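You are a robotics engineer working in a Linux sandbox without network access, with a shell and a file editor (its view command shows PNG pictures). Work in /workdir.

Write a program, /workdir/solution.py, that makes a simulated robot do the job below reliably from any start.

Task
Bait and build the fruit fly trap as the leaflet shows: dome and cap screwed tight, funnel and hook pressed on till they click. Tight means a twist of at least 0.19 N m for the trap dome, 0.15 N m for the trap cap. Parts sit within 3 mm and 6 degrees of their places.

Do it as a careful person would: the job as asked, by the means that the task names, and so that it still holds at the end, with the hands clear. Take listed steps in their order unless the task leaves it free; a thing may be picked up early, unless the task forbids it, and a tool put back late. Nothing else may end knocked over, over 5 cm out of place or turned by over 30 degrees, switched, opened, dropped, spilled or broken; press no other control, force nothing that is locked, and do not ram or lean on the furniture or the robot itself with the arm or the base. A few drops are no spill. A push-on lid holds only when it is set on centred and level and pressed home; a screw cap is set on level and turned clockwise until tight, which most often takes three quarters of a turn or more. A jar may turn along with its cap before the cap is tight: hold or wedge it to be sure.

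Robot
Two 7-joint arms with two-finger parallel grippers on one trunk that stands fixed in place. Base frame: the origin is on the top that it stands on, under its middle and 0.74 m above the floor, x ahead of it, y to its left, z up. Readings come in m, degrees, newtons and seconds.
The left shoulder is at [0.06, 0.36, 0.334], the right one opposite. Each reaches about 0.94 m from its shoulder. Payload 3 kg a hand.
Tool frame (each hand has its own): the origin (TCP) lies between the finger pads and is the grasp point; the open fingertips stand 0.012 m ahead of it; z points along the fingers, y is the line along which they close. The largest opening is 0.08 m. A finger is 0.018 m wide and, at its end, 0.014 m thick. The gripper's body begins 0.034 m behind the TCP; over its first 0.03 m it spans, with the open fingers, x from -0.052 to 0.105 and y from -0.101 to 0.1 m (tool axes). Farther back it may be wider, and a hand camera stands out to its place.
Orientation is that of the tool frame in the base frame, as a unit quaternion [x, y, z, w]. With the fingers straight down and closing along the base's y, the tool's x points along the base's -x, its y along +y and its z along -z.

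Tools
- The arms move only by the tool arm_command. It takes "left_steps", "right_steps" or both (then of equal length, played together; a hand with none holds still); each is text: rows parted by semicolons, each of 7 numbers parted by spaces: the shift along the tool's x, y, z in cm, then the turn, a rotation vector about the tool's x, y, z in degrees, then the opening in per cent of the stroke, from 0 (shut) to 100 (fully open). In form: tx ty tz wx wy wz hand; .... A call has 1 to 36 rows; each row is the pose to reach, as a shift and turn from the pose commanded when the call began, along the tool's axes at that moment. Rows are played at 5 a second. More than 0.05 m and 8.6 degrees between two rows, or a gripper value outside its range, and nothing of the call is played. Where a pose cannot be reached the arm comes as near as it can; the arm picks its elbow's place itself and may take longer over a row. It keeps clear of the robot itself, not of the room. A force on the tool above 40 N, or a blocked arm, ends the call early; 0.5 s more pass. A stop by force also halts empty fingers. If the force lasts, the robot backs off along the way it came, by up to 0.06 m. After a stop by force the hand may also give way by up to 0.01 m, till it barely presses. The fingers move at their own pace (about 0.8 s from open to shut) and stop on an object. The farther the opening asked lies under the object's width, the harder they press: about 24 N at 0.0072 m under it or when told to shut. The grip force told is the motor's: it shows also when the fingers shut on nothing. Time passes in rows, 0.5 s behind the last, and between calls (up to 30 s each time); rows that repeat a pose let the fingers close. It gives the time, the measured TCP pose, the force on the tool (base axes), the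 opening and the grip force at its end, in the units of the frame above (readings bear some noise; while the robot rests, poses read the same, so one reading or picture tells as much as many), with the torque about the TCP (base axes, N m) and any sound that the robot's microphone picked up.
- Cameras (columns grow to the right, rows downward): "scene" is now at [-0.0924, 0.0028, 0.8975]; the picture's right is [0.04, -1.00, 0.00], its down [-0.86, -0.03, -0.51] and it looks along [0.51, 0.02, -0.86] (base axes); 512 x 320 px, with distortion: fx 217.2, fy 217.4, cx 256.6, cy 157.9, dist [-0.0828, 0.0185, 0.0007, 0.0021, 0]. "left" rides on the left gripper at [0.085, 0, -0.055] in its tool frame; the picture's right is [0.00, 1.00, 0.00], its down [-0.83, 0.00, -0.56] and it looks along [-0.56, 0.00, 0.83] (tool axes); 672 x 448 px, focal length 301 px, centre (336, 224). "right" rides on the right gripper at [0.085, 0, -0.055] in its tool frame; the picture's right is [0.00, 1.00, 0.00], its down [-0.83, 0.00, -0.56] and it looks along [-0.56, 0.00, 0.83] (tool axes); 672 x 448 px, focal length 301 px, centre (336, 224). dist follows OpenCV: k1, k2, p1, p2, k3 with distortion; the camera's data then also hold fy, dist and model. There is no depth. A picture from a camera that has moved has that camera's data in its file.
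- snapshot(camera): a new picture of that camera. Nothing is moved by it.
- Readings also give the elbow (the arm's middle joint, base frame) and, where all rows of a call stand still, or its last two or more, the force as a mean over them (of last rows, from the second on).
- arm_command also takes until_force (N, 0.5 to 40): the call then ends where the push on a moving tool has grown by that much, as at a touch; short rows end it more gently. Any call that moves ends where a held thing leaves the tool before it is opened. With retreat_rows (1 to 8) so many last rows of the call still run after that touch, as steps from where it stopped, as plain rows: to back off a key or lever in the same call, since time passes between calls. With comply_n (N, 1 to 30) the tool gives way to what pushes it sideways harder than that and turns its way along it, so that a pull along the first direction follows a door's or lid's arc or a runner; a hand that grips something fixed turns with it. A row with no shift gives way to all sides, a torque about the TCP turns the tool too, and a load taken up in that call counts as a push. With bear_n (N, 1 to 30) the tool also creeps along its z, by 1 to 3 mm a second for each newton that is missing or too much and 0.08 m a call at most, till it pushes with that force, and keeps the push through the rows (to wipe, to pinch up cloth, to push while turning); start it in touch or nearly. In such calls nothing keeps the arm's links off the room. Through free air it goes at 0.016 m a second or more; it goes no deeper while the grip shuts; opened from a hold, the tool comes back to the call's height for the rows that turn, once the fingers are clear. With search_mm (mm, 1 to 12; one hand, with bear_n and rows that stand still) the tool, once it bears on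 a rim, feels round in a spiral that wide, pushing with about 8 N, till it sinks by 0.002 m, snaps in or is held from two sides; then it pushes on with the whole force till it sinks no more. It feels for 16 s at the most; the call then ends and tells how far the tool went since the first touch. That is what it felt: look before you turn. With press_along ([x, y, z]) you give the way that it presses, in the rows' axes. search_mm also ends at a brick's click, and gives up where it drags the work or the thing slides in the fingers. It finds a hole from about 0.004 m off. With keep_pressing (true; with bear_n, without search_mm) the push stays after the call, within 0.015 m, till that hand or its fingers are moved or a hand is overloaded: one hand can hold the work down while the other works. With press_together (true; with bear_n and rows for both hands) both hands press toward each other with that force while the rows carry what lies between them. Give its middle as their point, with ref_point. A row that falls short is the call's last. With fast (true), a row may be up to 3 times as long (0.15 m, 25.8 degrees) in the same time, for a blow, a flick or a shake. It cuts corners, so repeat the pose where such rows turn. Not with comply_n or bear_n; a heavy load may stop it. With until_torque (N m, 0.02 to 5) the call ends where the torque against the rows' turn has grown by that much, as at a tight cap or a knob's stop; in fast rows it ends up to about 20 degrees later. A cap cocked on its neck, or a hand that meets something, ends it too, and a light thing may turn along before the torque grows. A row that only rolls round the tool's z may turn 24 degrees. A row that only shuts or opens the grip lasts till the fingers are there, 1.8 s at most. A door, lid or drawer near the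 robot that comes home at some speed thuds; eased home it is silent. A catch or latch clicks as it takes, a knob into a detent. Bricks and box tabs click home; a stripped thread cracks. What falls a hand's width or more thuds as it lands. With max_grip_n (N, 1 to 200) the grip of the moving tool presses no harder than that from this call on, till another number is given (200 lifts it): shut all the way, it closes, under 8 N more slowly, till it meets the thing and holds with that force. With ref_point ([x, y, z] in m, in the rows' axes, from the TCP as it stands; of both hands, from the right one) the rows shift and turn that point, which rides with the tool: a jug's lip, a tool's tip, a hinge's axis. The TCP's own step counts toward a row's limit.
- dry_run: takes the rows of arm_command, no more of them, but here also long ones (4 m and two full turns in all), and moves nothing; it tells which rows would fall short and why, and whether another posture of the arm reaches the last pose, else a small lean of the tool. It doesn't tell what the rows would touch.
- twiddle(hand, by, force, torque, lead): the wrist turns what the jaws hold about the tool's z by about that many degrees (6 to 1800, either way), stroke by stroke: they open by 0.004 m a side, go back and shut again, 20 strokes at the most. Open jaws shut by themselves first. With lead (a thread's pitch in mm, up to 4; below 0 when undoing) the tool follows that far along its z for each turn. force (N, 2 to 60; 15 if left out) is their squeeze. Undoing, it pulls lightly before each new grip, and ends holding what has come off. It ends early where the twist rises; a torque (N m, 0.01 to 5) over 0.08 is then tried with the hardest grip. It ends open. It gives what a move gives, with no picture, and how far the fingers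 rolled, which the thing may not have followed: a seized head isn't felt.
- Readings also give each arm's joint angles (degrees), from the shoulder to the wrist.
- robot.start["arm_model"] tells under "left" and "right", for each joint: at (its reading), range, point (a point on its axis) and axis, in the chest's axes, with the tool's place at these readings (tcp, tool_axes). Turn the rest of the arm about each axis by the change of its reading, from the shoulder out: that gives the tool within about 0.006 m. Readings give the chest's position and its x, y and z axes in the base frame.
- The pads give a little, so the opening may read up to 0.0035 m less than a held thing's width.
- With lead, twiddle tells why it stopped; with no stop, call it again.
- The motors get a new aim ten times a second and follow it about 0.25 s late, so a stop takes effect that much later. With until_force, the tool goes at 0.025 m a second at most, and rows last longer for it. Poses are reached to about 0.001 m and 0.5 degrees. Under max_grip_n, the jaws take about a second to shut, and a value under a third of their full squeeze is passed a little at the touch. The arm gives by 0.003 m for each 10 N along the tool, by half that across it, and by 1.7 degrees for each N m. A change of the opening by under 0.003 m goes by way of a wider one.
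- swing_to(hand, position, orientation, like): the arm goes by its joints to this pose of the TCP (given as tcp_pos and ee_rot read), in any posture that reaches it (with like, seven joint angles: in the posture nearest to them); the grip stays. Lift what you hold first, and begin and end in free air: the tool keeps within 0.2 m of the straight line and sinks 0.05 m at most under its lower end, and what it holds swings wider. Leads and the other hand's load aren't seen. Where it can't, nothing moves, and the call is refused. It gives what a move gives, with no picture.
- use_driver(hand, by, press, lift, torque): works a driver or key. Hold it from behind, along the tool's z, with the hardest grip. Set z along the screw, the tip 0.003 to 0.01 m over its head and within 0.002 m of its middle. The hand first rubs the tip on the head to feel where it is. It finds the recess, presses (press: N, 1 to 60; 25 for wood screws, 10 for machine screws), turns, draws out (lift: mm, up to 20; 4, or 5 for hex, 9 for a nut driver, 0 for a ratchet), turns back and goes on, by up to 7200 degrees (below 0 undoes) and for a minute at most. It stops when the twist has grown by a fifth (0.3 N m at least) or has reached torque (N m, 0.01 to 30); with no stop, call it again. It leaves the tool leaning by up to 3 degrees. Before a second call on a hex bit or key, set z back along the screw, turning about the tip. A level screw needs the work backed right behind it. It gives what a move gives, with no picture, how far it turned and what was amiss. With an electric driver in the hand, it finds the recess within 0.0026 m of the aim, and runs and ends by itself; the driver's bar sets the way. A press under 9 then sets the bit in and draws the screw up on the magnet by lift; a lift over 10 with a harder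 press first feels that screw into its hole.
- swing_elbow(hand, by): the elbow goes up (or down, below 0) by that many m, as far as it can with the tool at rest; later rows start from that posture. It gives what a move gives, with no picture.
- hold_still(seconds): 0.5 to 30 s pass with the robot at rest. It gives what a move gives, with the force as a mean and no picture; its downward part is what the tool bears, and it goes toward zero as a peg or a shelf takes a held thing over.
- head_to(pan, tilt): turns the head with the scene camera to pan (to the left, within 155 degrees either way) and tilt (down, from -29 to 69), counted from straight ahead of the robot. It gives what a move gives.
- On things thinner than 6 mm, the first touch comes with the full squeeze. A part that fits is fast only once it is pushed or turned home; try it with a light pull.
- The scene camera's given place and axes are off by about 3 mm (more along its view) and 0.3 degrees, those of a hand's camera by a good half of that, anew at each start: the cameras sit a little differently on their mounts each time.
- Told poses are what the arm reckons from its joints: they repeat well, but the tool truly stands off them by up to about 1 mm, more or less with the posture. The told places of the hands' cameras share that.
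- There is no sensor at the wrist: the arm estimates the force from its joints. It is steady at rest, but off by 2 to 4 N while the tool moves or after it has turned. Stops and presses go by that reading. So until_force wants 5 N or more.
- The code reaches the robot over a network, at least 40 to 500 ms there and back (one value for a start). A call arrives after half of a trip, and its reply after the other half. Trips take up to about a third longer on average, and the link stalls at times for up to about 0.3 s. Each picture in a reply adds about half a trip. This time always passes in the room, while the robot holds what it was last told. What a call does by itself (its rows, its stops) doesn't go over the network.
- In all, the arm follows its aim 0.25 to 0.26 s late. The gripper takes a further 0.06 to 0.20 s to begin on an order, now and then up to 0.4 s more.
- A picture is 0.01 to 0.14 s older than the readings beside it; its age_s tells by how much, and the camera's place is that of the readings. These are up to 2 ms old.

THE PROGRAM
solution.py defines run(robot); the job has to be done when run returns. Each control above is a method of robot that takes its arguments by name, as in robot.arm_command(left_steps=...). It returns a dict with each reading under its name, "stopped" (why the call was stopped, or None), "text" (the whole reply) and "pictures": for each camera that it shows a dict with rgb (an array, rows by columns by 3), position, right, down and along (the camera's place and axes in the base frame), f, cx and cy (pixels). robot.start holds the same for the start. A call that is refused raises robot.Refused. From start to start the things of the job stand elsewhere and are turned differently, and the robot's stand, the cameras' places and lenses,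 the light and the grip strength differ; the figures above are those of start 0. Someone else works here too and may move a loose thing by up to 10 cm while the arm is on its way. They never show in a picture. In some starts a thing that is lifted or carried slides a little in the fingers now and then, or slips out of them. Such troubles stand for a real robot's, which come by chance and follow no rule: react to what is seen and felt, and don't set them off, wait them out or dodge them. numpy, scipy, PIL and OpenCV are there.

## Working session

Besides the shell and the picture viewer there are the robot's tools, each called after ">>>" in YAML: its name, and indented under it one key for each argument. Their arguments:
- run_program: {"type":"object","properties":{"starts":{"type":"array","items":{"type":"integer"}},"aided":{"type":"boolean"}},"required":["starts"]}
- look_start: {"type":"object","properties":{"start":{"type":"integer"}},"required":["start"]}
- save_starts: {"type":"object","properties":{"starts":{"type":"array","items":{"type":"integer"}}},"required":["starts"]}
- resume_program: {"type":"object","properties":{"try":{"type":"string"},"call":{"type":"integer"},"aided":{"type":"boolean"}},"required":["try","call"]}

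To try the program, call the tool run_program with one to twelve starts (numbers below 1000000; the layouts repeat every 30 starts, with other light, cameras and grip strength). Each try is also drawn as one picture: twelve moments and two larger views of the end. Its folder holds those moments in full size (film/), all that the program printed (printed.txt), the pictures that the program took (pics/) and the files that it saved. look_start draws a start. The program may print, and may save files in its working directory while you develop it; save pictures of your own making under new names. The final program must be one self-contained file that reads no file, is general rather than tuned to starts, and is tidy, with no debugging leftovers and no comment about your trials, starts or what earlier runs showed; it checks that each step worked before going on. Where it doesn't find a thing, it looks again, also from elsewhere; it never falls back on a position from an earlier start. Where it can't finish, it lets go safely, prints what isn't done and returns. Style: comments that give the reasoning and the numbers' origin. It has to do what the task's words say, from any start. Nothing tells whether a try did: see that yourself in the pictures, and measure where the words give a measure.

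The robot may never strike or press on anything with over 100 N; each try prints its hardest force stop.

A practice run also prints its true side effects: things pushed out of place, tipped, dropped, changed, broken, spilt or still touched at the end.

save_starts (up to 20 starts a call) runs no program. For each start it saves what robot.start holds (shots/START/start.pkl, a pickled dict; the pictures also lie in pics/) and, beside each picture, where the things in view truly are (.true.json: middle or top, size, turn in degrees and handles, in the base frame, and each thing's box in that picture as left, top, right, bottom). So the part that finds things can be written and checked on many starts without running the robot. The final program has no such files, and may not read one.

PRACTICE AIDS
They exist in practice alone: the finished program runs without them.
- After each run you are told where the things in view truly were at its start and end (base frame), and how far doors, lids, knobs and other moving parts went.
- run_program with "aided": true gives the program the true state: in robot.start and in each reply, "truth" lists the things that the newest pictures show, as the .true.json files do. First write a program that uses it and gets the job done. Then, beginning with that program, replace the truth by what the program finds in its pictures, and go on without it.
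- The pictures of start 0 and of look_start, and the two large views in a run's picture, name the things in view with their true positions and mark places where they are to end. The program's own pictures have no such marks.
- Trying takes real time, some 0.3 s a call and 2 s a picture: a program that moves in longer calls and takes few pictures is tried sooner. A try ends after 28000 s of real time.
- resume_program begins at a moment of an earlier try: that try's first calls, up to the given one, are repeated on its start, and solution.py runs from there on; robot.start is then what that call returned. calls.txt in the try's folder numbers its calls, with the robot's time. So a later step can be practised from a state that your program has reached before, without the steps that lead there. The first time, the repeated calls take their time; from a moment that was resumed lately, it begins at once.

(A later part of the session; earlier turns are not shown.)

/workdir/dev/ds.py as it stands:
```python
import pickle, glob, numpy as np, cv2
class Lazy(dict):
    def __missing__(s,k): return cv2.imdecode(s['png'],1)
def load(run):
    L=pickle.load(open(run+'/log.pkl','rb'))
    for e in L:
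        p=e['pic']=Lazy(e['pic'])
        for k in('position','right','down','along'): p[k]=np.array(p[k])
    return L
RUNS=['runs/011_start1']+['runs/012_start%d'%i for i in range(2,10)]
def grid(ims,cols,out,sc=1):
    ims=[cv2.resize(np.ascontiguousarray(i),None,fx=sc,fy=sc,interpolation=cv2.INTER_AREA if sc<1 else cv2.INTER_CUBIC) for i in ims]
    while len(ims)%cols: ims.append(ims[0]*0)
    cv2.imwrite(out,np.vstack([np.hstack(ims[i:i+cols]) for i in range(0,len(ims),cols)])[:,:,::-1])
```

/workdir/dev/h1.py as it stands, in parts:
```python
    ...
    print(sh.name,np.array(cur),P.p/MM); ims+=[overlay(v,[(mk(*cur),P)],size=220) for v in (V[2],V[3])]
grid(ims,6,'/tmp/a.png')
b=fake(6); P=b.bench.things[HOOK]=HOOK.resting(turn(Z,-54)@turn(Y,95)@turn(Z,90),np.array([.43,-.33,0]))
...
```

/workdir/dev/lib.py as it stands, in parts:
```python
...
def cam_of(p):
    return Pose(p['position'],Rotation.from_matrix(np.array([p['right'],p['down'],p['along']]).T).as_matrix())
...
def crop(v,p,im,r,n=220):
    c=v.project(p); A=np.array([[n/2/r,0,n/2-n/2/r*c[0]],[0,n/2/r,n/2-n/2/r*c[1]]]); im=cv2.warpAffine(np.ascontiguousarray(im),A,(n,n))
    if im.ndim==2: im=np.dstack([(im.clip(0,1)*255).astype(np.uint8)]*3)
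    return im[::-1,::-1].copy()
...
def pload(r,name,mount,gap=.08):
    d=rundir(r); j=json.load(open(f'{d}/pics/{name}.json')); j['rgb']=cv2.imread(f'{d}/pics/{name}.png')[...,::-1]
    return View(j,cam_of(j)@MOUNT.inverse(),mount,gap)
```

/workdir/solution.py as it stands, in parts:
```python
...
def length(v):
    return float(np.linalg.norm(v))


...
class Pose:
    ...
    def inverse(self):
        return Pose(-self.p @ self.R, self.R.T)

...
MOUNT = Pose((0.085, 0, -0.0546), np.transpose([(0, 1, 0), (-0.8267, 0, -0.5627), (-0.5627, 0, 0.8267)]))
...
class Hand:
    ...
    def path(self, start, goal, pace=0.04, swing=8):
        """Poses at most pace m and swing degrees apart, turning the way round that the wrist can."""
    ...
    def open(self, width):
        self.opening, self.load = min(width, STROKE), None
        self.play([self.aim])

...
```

>>> run_program:
  starts: [138,139,20,21,22,23,24,25,50,51,52,53]

```text
start 138: the program ran to its end; ended at 608 s after 369 calls; force stops 0; side effects: none; picture: runs/049_start138/film.png
truly, at the start (base frame, m): yeast tablet middle [0.405, 0.2, 0.017], turned -90.0 degrees; lure basket middle [0.305, -0.11, 0.033], turned -90.0 degrees; lure stick middle [0.405, -0.11, 0.031], turned -90.0 degrees; entry funnel middle [0.305, 0.2, 0.026], turned -90.0 degrees; trap dome middle [0.385, 0.33, 0.052], turned -90.0 degrees; trap cap middle [0.325, -0.21, 0.027], turned -90.0 degrees; hanging hook middle [0.425, -0.23, 0.051], turned -90.0 degrees; fly trap leaflet middle [0.644, 0.051, 0.133], turned -91.0 degrees; trap bowl middle [0.345, 0.04, 0.033], turned -90.0 degrees; fly trap board middle [0.345, 0.04, 0.01], turned -90.0 degrees
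truly, at the end (base frame, m): yeast tablet middle [0.31, 0.04, 0.021], turned -72.0 degrees; entry funnel middle [0.345, 0.04, 0.044], turned -90.0 degrees; trap dome middle [0.345, 0.04, 0.094], turned 0.0 degrees; trap cap middle [0.345, 0.04, 0.147], turned 180.0 degrees; hanging hook middle [0.345, 0.04, 0.197], turned -91.0 degrees; folded orange t-shirt middle [0.343, 0.658, 0.029], turned -89.0 degrees; folded orange t-shirt middle [0.337, 0.663, 0.01], turned -91.0 degrees; orange t-shirt middle [0.643, 0.674, 0.05], its own corners (two of the hem, then the upper outer ends) [[0.74, 0.632, 0.006], [0.709, 0.65, 0.005], [0.74, 0.714, 0.034], [0.739, 0.7, 0.008]], the middle of its top edge [0.587, 0.695, 0.085], 12% lying open; laundry tub middle [0.639, 0.68, 0.04], turned -90.0 degrees
The funnel is in place.
The tablet is in place.
The dome is in place.
The basket is in place.
The stick is in place.
The cap is in place.
The hook is in place.
The trap is baited and built.

start 139: the program ran to its end; ended at 631 s after 363 calls; force stops 0; side effects: none; picture: runs/049_start139/film.png
truly, at the start (base frame, m): lure basket middle [0.305, -0.11, 0.033], turned -90.0 degrees; lure stick middle [0.405, -0.11, 0.031], turned -90.0 degrees; entry funnel middle [0.305, 0.2, 0.026], turned -90.0 degrees; trap dome middle [0.385, 0.33, 0.052], turned -90.0 degrees; trap cap middle [0.325, -0.21, 0.027], turned -90.0 degrees; hanging hook middle [0.425, -0.23, 0.051], turned -90.0 degrees; fly trap leaflet middle [0.64, 0.01, 0.133], turned -91.0 degrees; trap bowl middle [0.345, 0.04, 0.033], turned -90.0 degrees; orange t-shirt middle [0.643, 0.674, 0.05], its own corners (two of the hem, then the upper outer ends) [[0.74, 0.632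, 0.006], [0.709, 0.65, 0.005], [0.74, 0.714, 0.034], [0.739, 0.7, 0.008]], the middle of its top edge [0.587, 0.695, 0.085], 12% lying open; fly trap board middle [0.345, 0.04, 0.01], turned -90.0 degrees
truly, at the end (base frame, m): yeast tablet middle [0.31, 0.039, 0.021], turned -75.0 degrees; entry funnel middle [0.345, 0.04, 0.044], turned -90.0 degrees; trap dome middle [0.345, 0.04, 0.094], turned 0.0 degrees; trap cap middle [0.345, 0.04, 0.147], turned 180.0 degrees; hanging hook middle [0.345, 0.04, 0.197], turned -90.0 degrees; folded orange t-shirt middle [0.343, 0.658, 0.029], turned -89.0 degrees; folded orange t-shirt middle [0.337, 0.663, 0.01], turned -91.0 degrees; orange t-shirt middle [0.643, 0.674, 0.05], its own corners (two of the hem, then the upper outer ends) [[0.74, 0.632, 0.006], [0.709, 0.65, 0.005], [0.74, 0.714, 0.034], [0.739, 0.7, 0.008]], the middle of its top edge [0.587, 0.695, 0.085], 12% lying open; laundry tub middle [0.639, 0.68, 0.04], turned -90.0 degrees
The funnel is in place.
The tablet is in place.
The dome is in place.
The basket is in place.
The stick is in place.
The cap is in place.
The hook is in place.
The trap is baited and built.

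start 20: the program ran to its end; ended at 728 s after 415 calls; force stops 0; side effects: none; picture: runs/049_start20/film.png
truly, at the start (base frame, m): yeast tablet middle [0.405, 0.2, 0.017], turned -90.0 degrees; lure basket middle [0.305, -0.11, 0.033], turned -90.0 degrees; lure stick middle [0.405, -0.11, 0.031], turned -90.0 degrees; entry funnel middle [0.305, 0.2, 0.026], turned -90.0 degrees; trap dome middle [0.385, 0.33, 0.052], turned -90.0 degrees; trap cap middle [0.325, -0.21, 0.027], turned -90.0 degrees; hanging hook middle [0.425, -0.23, 0.051], turned -90.0 degrees; fly trap leaflet middle [0.637, 0.037, 0.133], turned -89.0 degrees; orange t-shirt middle [0.643, 0.674, 0.05], its own corners (two of the hem, then the upper outer ends) [[0.74, 0.632, 0.006], [0.709, 0.65, 0.005], [0.74, 0.714, 0.034], [0.739, 0.7, 0.008]], the middle of its top edge [0.587, 0.695, 0.085], 12% lying open; trap bowl middle [0.345, 0.04, 0.033], turned -90.0 degrees; fly trap board middle [0.345, 0.04, 0.01], turned -90.0 degrees; laundry tub middle [0.639, 0.68, 0.04], turned -90.0 degrees
truly, at the end (base frame, m): yeast tablet middle [0.308, 0.041, 0.021], turned -78.0 degrees; entry funnel middle [0.345, 0.04, 0.044], turned -130.0 degrees; trap dome middle [0.345, 0.04, 0.094], turned 0.0 degrees; trap cap middle [0.345, 0.04, 0.147], turned 180.0 degrees; hanging hook middle [0.345, 0.04, 0.197], turned -90.0 degrees; folded orange t-shirt middle [0.343, 0.658, 0.029], turned -89.0 degrees; folded orange t-shirt middle [0.337, 0.663, 0.01], turned -91.0 degrees; orange t-shirt middle [0.643, 0.674, 0.05], its own corners (two of the hem, then the upper outer ends) [[0.74, 0.632, 0.006], [0.709, 0.65, 0.005], [0.74, 0.714, 0.034], [0.739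, 0.7, 0.008]], the middle of its top edge [0.587, 0.695, 0.085], 12% lying open; laundry tub middle [0.639, 0.68, 0.04], turned -90.0 degrees
The funnel: it is not where it was.
The funnel is in place.
The tablet is in place.
The dome is in place.
The basket is in place.
The stick is in place.
The cap is in place.
The hook is in place.
The trap is baited and built.

start 21: the program ran to its end; ended at 609 s after 370 calls; force stops 0; side effects: none; picture: runs/049_start21/film.png
truly, at the start (base frame, m): lure basket middle [0.305, -0.11, 0.033], turned -90.0 degrees; lure stick middle [0.405, -0.11, 0.031], turned -90.0 degrees; entry funnel middle [0.305, 0.2, 0.026], turned -90.0 degrees; trap dome middle [0.385, 0.33, 0.052], turned -90.0 degrees; trap cap middle [0.325, -0.21, 0.027], turned -90.0 degrees; hanging hook middle [0.425, -0.23, 0.051], turned -90.0 degrees; fly trap leaflet middle [0.636, 0.036, 0.133], turned -90.0 degrees; trap bowl middle [0.345, 0.04, 0.033], turned -90.0 degrees; orange t-shirt middle [0.643, 0.674, 0.05], its own corners (two of the hem, then the upper outer ends) [[0.74, 0.632, 0.006], [0.709, 0.65, 0.005], [0.74, 0.714, 0.034], [0.739, 0.7, 0.008]], the middle of its top edge [0.587, 0.695, 0.085], 12% lying open; fly trap board middle [0.345, 0.04, 0.01], turned -90.0 degrees; laundry tub middle [0.639, 0.68, 0.04], turned -90.0 degrees; folded orange t-shirt middle [0.343, 0.658, 0.029], turned -89.0 degrees
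truly, at the end (base frame, m): yeast tablet middle [0.308, 0.04, 0.021], turned -74.0 degrees; entry funnel middle [0.345, 0.041, 0.044], turned -91.0 degrees; trap dome middle [0.345, 0.041, 0.094], turned -1.0 degrees; trap cap middle [0.345, 0.041, 0.147], turned -180.0 degrees; hanging hook middle [0.345, 0.041, 0.197], turned -91.0 degrees; folded orange t-shirt middle [0.343, 0.658, 0.029], turned -89.0 degrees; folded orange t-shirt middle [0.337, 0.663, 0.01], turned -91.0 degrees; orange t-shirt middle [0.643, 0.674, 0.05], its own corners (two of the hem, then the upper outer ends) [[0.74, 0.632, 0.006], [0.709, 0.65, 0.005], [0.74, 0.714, 0.034], [0.739, 0.7, 0.008]], the middle of its top edge [0.587, 0.695, 0.085], 12% lying open; laundry tub middle [0.639, 0.68, 0.04], turned -90.0 degrees
The funnel is in place.
The tablet is in place.
The dome is in place.
The basket is in place.
The stick is in place.
The cap is in place.
The hook is in place.
The trap is baited and built.

start 22: the program ran to its end; ended at 626 s after 382 calls; force stops 0; side effects: none; picture: runs/049_start22/film.png
truly, at the start (base frame, m): lure basket middle [0.305, -0.11, 0.033], turned -90.0 degrees; lure stick middle [0.405, -0.11, 0.031], turned -90.0 degrees; entry funnel middle [0.305, 0.2, 0.026], turned -90.0 degrees; trap dome middle [0.385, 0.33, 0.052], turned -90.0 degrees; trap cap middle [0.325, -0.21, 0.027], turned -90.0 degrees; hanging hook middle [0.425, -0.23, 0.051], turned -90.0 degrees; fly trap leaflet middle [0.637, 0.048, 0.133], turned -90.0 degrees
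truly, at the end (base frame, m): yeast tablet middle [0.31, 0.04, 0.021], turned -76.0 degrees; entry funnel middle [0.345, 0.041, 0.044], turned -91.0 degrees; trap dome middle [0.345, 0.041, 0.094], turned -1.0 degrees; trap cap middle [0.345, 0.041, 0.147], turned 176.0 degrees; hanging hook middle [0.345, 0.041, 0.197], turned -90.0 degrees; folded orange t-shirt middle [0.343, 0.658, 0.029], turned -89.0 degrees; folded orange t-shirt middle [0.337, 0.663, 0.01], turned -91.0 degrees; orange t-shirt middle [0.643, 0.674, 0.05], its own corners (two of the hem, then the upper outer ends) [[0.74, 0.632, 0.006], [0.709, 0.65, 0.005], [0.74, 0.714, 0.034], [0.739, 0.7, 0.008]], the middle of its top edge [0.587, 0.695, 0.085], 12% lying open; laundry tub middle [0.639, 0.68, 0.04], turned -90.0 degrees
The funnel is in place.
The tablet is in place.
The dome is in place.
The basket is in place.
The stick is in place.
The cap is in place.
The hook is in place.
The trap is baited and built.

start 23: the program ran to its end; ended at 680 s after 405 calls; force stops 0; side effects: none; picture: runs/049_start23/film.png
truly, at the start (base frame, m): yeast tablet middle [0.405, 0.2, 0.017], turned -90.0 degrees; lure basket middle [0.305, -0.11, 0.033], turned -90.0 degrees; lure stick middle [0.405, -0.11, 0.031], turned -90.0 degrees; entry funnel middle [0.305, 0.2, 0.026], turned -90.0 degrees; trap dome middle [0.385, 0.33, 0.052], turned -90.0 degrees; trap cap middle [0.325, -0.21, 0.027], turned -90.0 degrees; hanging hook middle [0.425, -0.23, 0.051], turned -90.0 degrees; fly trap leaflet middle [0.642, 0.025, 0.133], turned -90.0 degrees; trap bowl middle [0.345, 0.04, 0.033], turned -90.0 degrees; fly trap board middle [0.345, 0.04, 0.01], turned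 -90.0 degrees
truly, at the end (base frame, m): yeast tablet middle [0.31, 0.039, 0.021], turned -78.0 degrees; entry funnel middle [0.345, 0.04, 0.044], turned -90.0 degrees; trap dome middle [0.345, 0.04, 0.094], turned 0.0 degrees; trap cap middle [0.345, 0.04, 0.147], turned -169.0 degrees; hanging hook middle [0.345, 0.04, 0.197], turned -92.0 degrees; folded orange t-shirt middle [0.343, 0.658, 0.029], turned -89.0 degrees; folded orange t-shirt middle [0.337, 0.663, 0.01], turned -91.0 degrees; orange t-shirt middle [0.643, 0.674, 0.05], its own corners (two of the hem, then the upper outer ends) [[0.74, 0.632, 0.006], [0.709, 0.65, 0.005], [0.74, 0.714, 0.034], [0.739, 0.7, 0.008]], the middle of its top edge [0.587, 0.695, 0.085], 12% lying open; laundry tub middle [0.639, 0.68, 0.04], turned -90.0 degrees
The funnel is in place.
The tablet: it is not where it was.
The tablet is in place.
The dome is in place.
The basket is in place.
The stick is in place.
The cap is in place.
The hook is in place.
The trap is baited and built.

start 24: the program ran to its end; ended at 786 s after 380 calls; force stops 0; side effects: none; picture: runs/049_start24/film.png
truly, at the start (base frame, m): yeast tablet middle [0.405, 0.2, 0.017], turned -90.0 degrees; lure basket middle [0.305, -0.11, 0.033], turned -90.0 degrees; lure stick middle [0.405, -0.11, 0.031], turned -90.0 degrees; entry funnel middle [0.305, 0.2, 0.026], turned -90.0 degrees; trap dome middle [0.385, 0.33, 0.052], turned -90.0 degrees; trap cap middle [0.325, -0.21, 0.027], turned -90.0 degrees; hanging hook middle [0.425, -0.23, 0.051], turned -90.0 degrees; fly trap leaflet middle [0.643, 0.035, 0.133], turned -92.0 degrees; trap bowl middle [0.345, 0.04, 0.033], turned -90.0 degrees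; fly trap board middle [0.345, 0.04, 0.01], turned -90.0 degrees
truly, at the end (base frame, m): yeast tablet middle [0.309, 0.039, 0.021], turned -74.0 degrees; entry funnel middle [0.345, 0.04, 0.044], turned -90.0 degrees; trap dome middle [0.345, 0.04, 0.094], turned 0.0 degrees; trap cap middle [0.345, 0.04, 0.147], turned 176.0 degrees; hanging hook middle [0.345, 0.04, 0.197], turned -90.0 degrees; folded orange t-shirt middle [0.343, 0.658, 0.029], turned -89.0 degrees; folded orange t-shirt middle [0.337, 0.663, 0.01], turned -91.0 degrees; orange t-shirt middle [0.643, 0.674, 0.05], its own corners (two of the hem, then the upper outer ends) [[0.74, 0.632, 0.006], [0.709, 0.65, 0.005], [0.74, 0.714, 0.034], [0.739, 0.7, 0.008]], the middle of its top edge [0.587, 0.695, 0.085], 12% lying open; laundry tub middle [0.639, 0.68, 0.04], turned -90.0 degrees
The funnel is in place.
The tablet is in place.
The dome is in place.
The basket is in place.
The stick is in place.
The cap is in place.
The hook is in place.
The trap is baited and built.

start 25: the program ran to its end; ended at 724 s after 426 calls; force stops 0; side effects: none; picture: runs/049_start25/film.png
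truly, at the start (base frame, m): yeast tablet middle [0.405, 0.2, 0.017], turned -90.0 degrees; lure basket middle [0.305, -0.11, 0.033], turned -90.0 degrees; lure stick middle [0.405, -0.11, 0.031], turned -90.0 degrees; entry funnel middle [0.305, 0.2, 0.026], turned -90.0 degrees; trap dome middle [0.385, 0.33, 0.052], turned -90.0 degrees; trap cap middle [0.325, -0.21, 0.027], turned -90.0 degrees; hanging hook middle [0.425, -0.23, 0.051], turned -90.0 degrees; fly trap leaflet middle [0.635, 0.04, 0.133], turned -90.0 degrees; trap bowl middle [0.345, 0.04, 0.033], turned -90.0 degrees; fly trap board middle [0.345, 0.04, 0.01], turned -90.0 degrees
truly, at the end (base frame, m): yeast tablet middle [0.309, 0.04, 0.021], turned -165.0 degrees; entry funnel middle [0.345, 0.041, 0.044], turned -93.0 degrees; trap dome middle [0.345, 0.041, 0.094], turned 0.0 degrees; trap cap middle [0.345, 0.041, 0.147], turned 175.0 degrees; hanging hook middle [0.345, 0.041, 0.197], turned -90.0 degrees; folded orange t-shirt middle [0.343, 0.658, 0.029], turned -89.0 degrees; folded orange t-shirt middle [0.337, 0.663, 0.01], turned -91.0 degrees; orange t-shirt middle [0.643, 0.674, 0.05], its own corners (two of the hem, then the upper outer ends) [[0.74, 0.632, 0.006], [0.709, 0.65, 0.005], [0.74, 0.714, 0.034], [0.739, 0.7, 0.008]], the middle of its top edge [0.587, 0.695, 0.085], 12% lying open; laundry tub middle [0.639, 0.68, 0.04], turned -90.0 degrees
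The funnel is in place.
The tablet: it is not where it was.
The tablet is in place.
The dome is in place.
The basket is in place.
The stick is in place.
The cap is in place.
The hook is in place.
The trap is baited and built.

start 50: the program ran to its end; ended at 662 s after 366 calls; force stops 0; side effects: none; picture: runs/049_start50/film.png
truly, at the start (base frame, m): yeast tablet middle [0.405, 0.2, 0.017], turned -90.0 degrees; lure basket middle [0.305, -0.11, 0.033], turned -90.0 degrees; lure stick middle [0.405, -0.11, 0.031], turned -90.0 degrees; entry funnel middle [0.305, 0.2, 0.026], turned -90.0 degrees; trap dome middle [0.385, 0.33, 0.052], turned -90.0 degrees; trap cap middle [0.325, -0.21, 0.027], turned -90.0 degrees; hanging hook middle [0.425, -0.23, 0.051], turned -90.0 degrees; fly trap leaflet middle [0.637, 0.037, 0.133], turned -89.0 degrees; trap bowl middle [0.345, 0.04, 0.033], turned -90.0 degrees; fly trap board middle [0.345, 0.04, 0.01], turned -90.0 degrees
truly, at the end (base frame, m): yeast tablet middle [0.308, 0.039, 0.021], turned -72.0 degrees; entry funnel middle [0.345, 0.04, 0.044], turned -90.0 degrees; trap dome middle [0.345, 0.04, 0.094], turned -1.0 degrees; trap cap middle [0.345, 0.04, 0.147], turned 180.0 degrees; hanging hook middle [0.345, 0.04, 0.197], turned -90.0 degrees; folded orange t-shirt middle [0.343, 0.658, 0.029], turned -89.0 degrees; folded orange t-shirt middle [0.337, 0.663, 0.01], turned -91.0 degrees; orange t-shirt middle [0.643, 0.674, 0.05], its own corners (two of the hem, then the upper outer ends) [[0.74, 0.632, 0.006], [0.709, 0.65, 0.005], [0.74, 0.714, 0.034], [0.739, 0.7, 0.008]], the middle of its top edge [0.587, 0.695, 0.085], 12% lying open; laundry tub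 middle [0.639, 0.68, 0.04], turned -90.0 degrees
The funnel is in place.
The tablet is in place.
The dome is in place.
The basket is in place.
The stick is in place.
The cap is in place.
The hook is in place.
The trap is baited and built.

start 51: the program ran to its end; ended at 675 s after 375 calls; force stops 0; side effects: none; picture: runs/049_start51/film.png
truly, at the start (base frame, m): lure basket middle [0.305, -0.11, 0.033], turned -90.0 degrees; lure stick middle [0.405, -0.11, 0.031], turned -90.0 degrees; entry funnel middle [0.305, 0.2, 0.026], turned -90.0 degrees; trap dome middle [0.385, 0.33, 0.052], turned -90.0 degrees; trap cap middle [0.325, -0.21, 0.027], turned -90.0 degrees; hanging hook middle [0.425, -0.23, 0.051], turned -90.0 degrees; fly trap leaflet middle [0.636, 0.036, 0.133], turned -90.0 degrees; trap bowl middle [0.345, 0.04, 0.033], turned -90.0 degrees; orange t-shirt middle [0.643, 0.674, 0.05], its own corners (two of the hem, then the upper outer ends) [[0.74, 0.632, 0.006], [0.709, 0.65, 0.005], [0.74, 0.714, 0.034], [0.739, 0.7, 0.008]], the middle of its top edge [0.587, 0.695, 0.085], 12% lying open; fly trap board middle [0.345, 0.04, 0.01], turned -90.0 degrees
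truly, at the end (base frame, m): yeast tablet middle [0.31, 0.04, 0.021], turned -77.0 degrees; entry funnel middle [0.345, 0.041, 0.044], turned -90.0 degrees; trap dome middle [0.345, 0.041, 0.094], turned 0.0 degrees; trap cap middle [0.345, 0.041, 0.147], turned 172.0 degrees; hanging hook middle [0.345, 0.041, 0.197], turned -90.0 degrees; folded orange t-shirt middle [0.343, 0.658, 0.029], turned -89.0 degrees; folded orange t-shirt middle [0.337, 0.663, 0.01], turned -91.0 degrees; orange t-shirt middle [0.643, 0.674, 0.05], its own corners (two of the hem, then the upper outer ends) [[0.74, 0.632, 0.006], [0.709, 0.65, 0.005], [0.74, 0.714, 0.034], [0.739, 0.7, 0.008]], the middle of its top edge [0.587, 0.695, 0.085], 12% lying open; laundry tub middle [0.639, 0.68, 0.04], turned -90.0 degrees
The funnel is in place.
The tablet is in place.
The dome is in place.
The basket is in place.
The stick is in place.
The cap is in place.
The hook is in place.
The trap is baited and built.

start 52: the program ran to its end; ended at 644 s after 376 calls; force stops 0; side effects: none; picture: runs/049_start52/film.png
truly, at the start (base frame, m): lure basket middle [0.305, -0.11, 0.033], turned -90.0 degrees; lure stick middle [0.405, -0.11, 0.031], turned -90.0 degrees; entry funnel middle [0.305, 0.2, 0.026], turned -90.0 degrees; trap dome middle [0.385, 0.33, 0.052], turned -90.0 degrees; trap cap middle [0.325, -0.21, 0.027], turned -90.0 degrees; hanging hook middle [0.425, -0.23, 0.051], turned -90.0 degrees; fly trap leaflet middle [0.637, 0.048, 0.133], turned -90.0 degrees; trap bowl middle [0.345, 0.04, 0.033], turned -90.0 degrees; fly trap board middle [0.345, 0.04, 0.01], turned -90.0 degrees
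truly, at the end (base frame, m): yeast tablet middle [0.31, 0.04, 0.021], turned -76.0 degrees; entry funnel middle [0.345, 0.041, 0.044], turned -90.0 degrees; trap dome middle [0.345, 0.041, 0.094], turned 0.0 degrees; trap cap middle [0.345, 0.041, 0.147], turned 180.0 degrees; hanging hook middle [0.345, 0.041, 0.197], turned -90.0 degrees; folded orange t-shirt middle [0.343, 0.658, 0.029], turned -89.0 degrees; folded orange t-shirt middle [0.337, 0.663, 0.01], turned -91.0 degrees; orange t-shirt middle [0.643, 0.674, 0.05], its own corners (two of the hem, then the upper outer ends) [[0.74, 0.632, 0.006], [0.709, 0.65, 0.005], [0.74, 0.714, 0.034], [0.739, 0.7, 0.008]], the middle of its top edge [0.587, 0.695, 0.085], 12% lying open; laundry tub middle [0.639, 0.68, 0.04], turned -90.0 degrees
The funnel is in place.
The tablet is in place.
The dome is in place.
The basket is in place.
The stick is in place.
The cap is in place.
The hook is in place.
The trap is baited and built.

start 53: the program ran to its end; ended at 634 s after 368 calls; force stops 0; side effects: none; picture: runs/049_start53/film.png
truly, at the start (base frame, m): yeast tablet middle [0.405, 0.2, 0.017], turned -90.0 degrees; lure basket middle [0.305, -0.11, 0.033], turned -90.0 degrees; lure stick middle [0.405, -0.11, 0.031], turned -90.0 degrees; entry funnel middle [0.305, 0.2, 0.026], turned -90.0 degrees; trap dome middle [0.385, 0.33, 0.052], turned -90.0 degrees; trap cap middle [0.325, -0.21, 0.027], turned -90.0 degrees; hanging hook middle [0.425, -0.23, 0.051], turned -90.0 degrees; fly trap leaflet middle [0.642, 0.025, 0.133], turned -90.0 degrees; trap bowl middle [0.345, 0.04, 0.033], turned -90.0 degrees; fly trap board middle [0.345, 0.04, 0.01], turned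 -90.0 degrees
truly, at the end (base frame, m): yeast tablet middle [0.308, 0.04, 0.021], turned -70.0 degrees; entry funnel middle [0.345, 0.041, 0.044], turned -91.0 degrees; trap dome middle [0.345, 0.041, 0.094], turned -1.0 degrees; trap cap middle [0.345, 0.041, 0.147], turned 176.0 degrees; hanging hook middle [0.345, 0.041, 0.197], turned -90.0 degrees; folded orange t-shirt middle [0.343, 0.658, 0.029], turned -89.0 degrees; folded orange t-shirt middle [0.337, 0.663, 0.01], turned -91.0 degrees; orange t-shirt middle [0.643, 0.674, 0.05], its own corners (two of the hem, then the upper outer ends) [[0.74, 0.632, 0.006], [0.709, 0.65, 0.005], [0.74, 0.714, 0.034], [0.739, 0.7, 0.008]], the middle of its top edge [0.587, 0.695, 0.085], 12% lying open; laundry tub middle [0.639, 0.68, 0.04], turned -90.0 degrees
The funnel is in place.
The tablet is in place.
The dome is in place.
The basket is in place.
The stick is in place.
The cap is in place.
The hook is in place.
The trap is baited and built.
```

```bash
cd /workdir/dev; cat > /tmp/t.py <<'EOF'
from lib import *
ims=[]
for d in sorted(glob.glob('/workdir/runs/045_*'))+sorted(glob.glob('/workdir/runs/049_*')):
    r=os.path.basename(d); P=[]
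    for f in sorted(glob.glob(d+'/pics/*.json')):
        if 'scene' in f or 'true' in f: continue
        P.append((os.path.basename(f)[:-5],cam_of(json.load(open(f)))@MOUNT.inverse()))
    k=[i for i,(a,A) in enumerate(P) if length(A.p-(.325,-.21,.028))<.008][0]
    for name,z,rad in ((P[k-2][0],.135,75),(P[-1][0],.15,150)):
        v=pload(r,name,MOUNT); im=crop(v,np.array([.345,.04,z]),(255*(v.rgb/255)**.7).astype(np.uint8),rad,170); cv2.putText(im,r[9:],(3,14),0,.5,(255,255,255),1); ims.append(im)
grid(ims,8,'/tmp/a.png',1)
EOF
PYTHONPATH=.:$PYTHONPATH python /tmp/t.py; cd ..; cat runs/04[59]_*/printed.txt | sort | uniq -c; cmp solution.py runs/049_start53/solution.py && echo same
```

```text
     24 The basket is in place.
     24 The cap is in place.
     24 The dome is in place.
      1 The dome: it is not where it was.
     24 The funnel is in place.
      2 The funnel: it is not where it was.
     24 The hook is in place.
     24 The stick is in place.
     24 The tablet is in place.
      3 The tablet: it is not where it was.
     24 The trap is baited and built.
same
```

View /tmp/a.png

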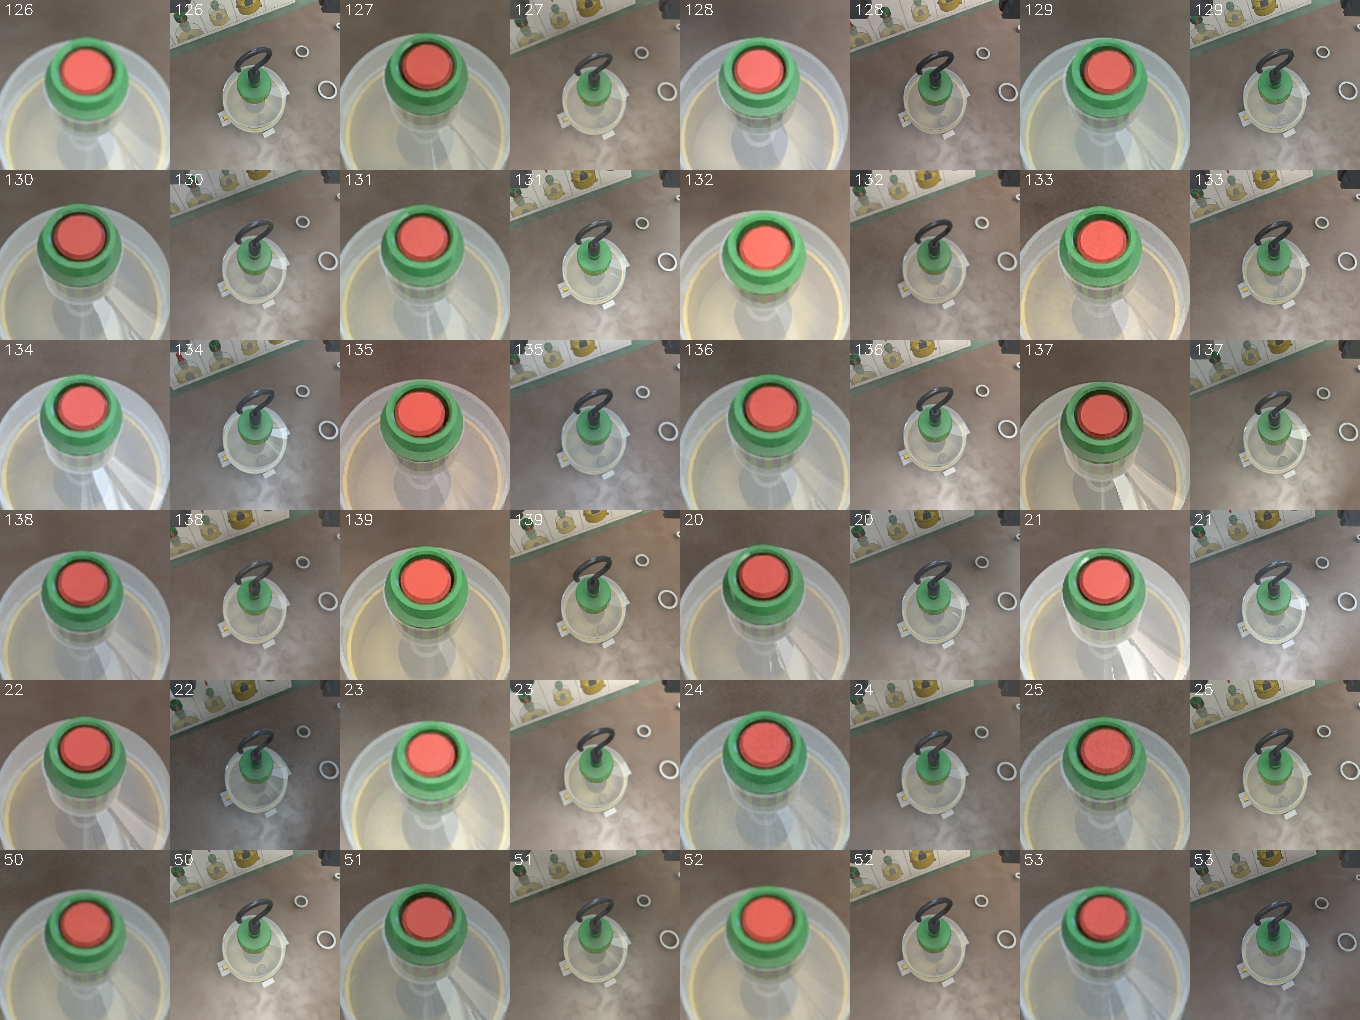

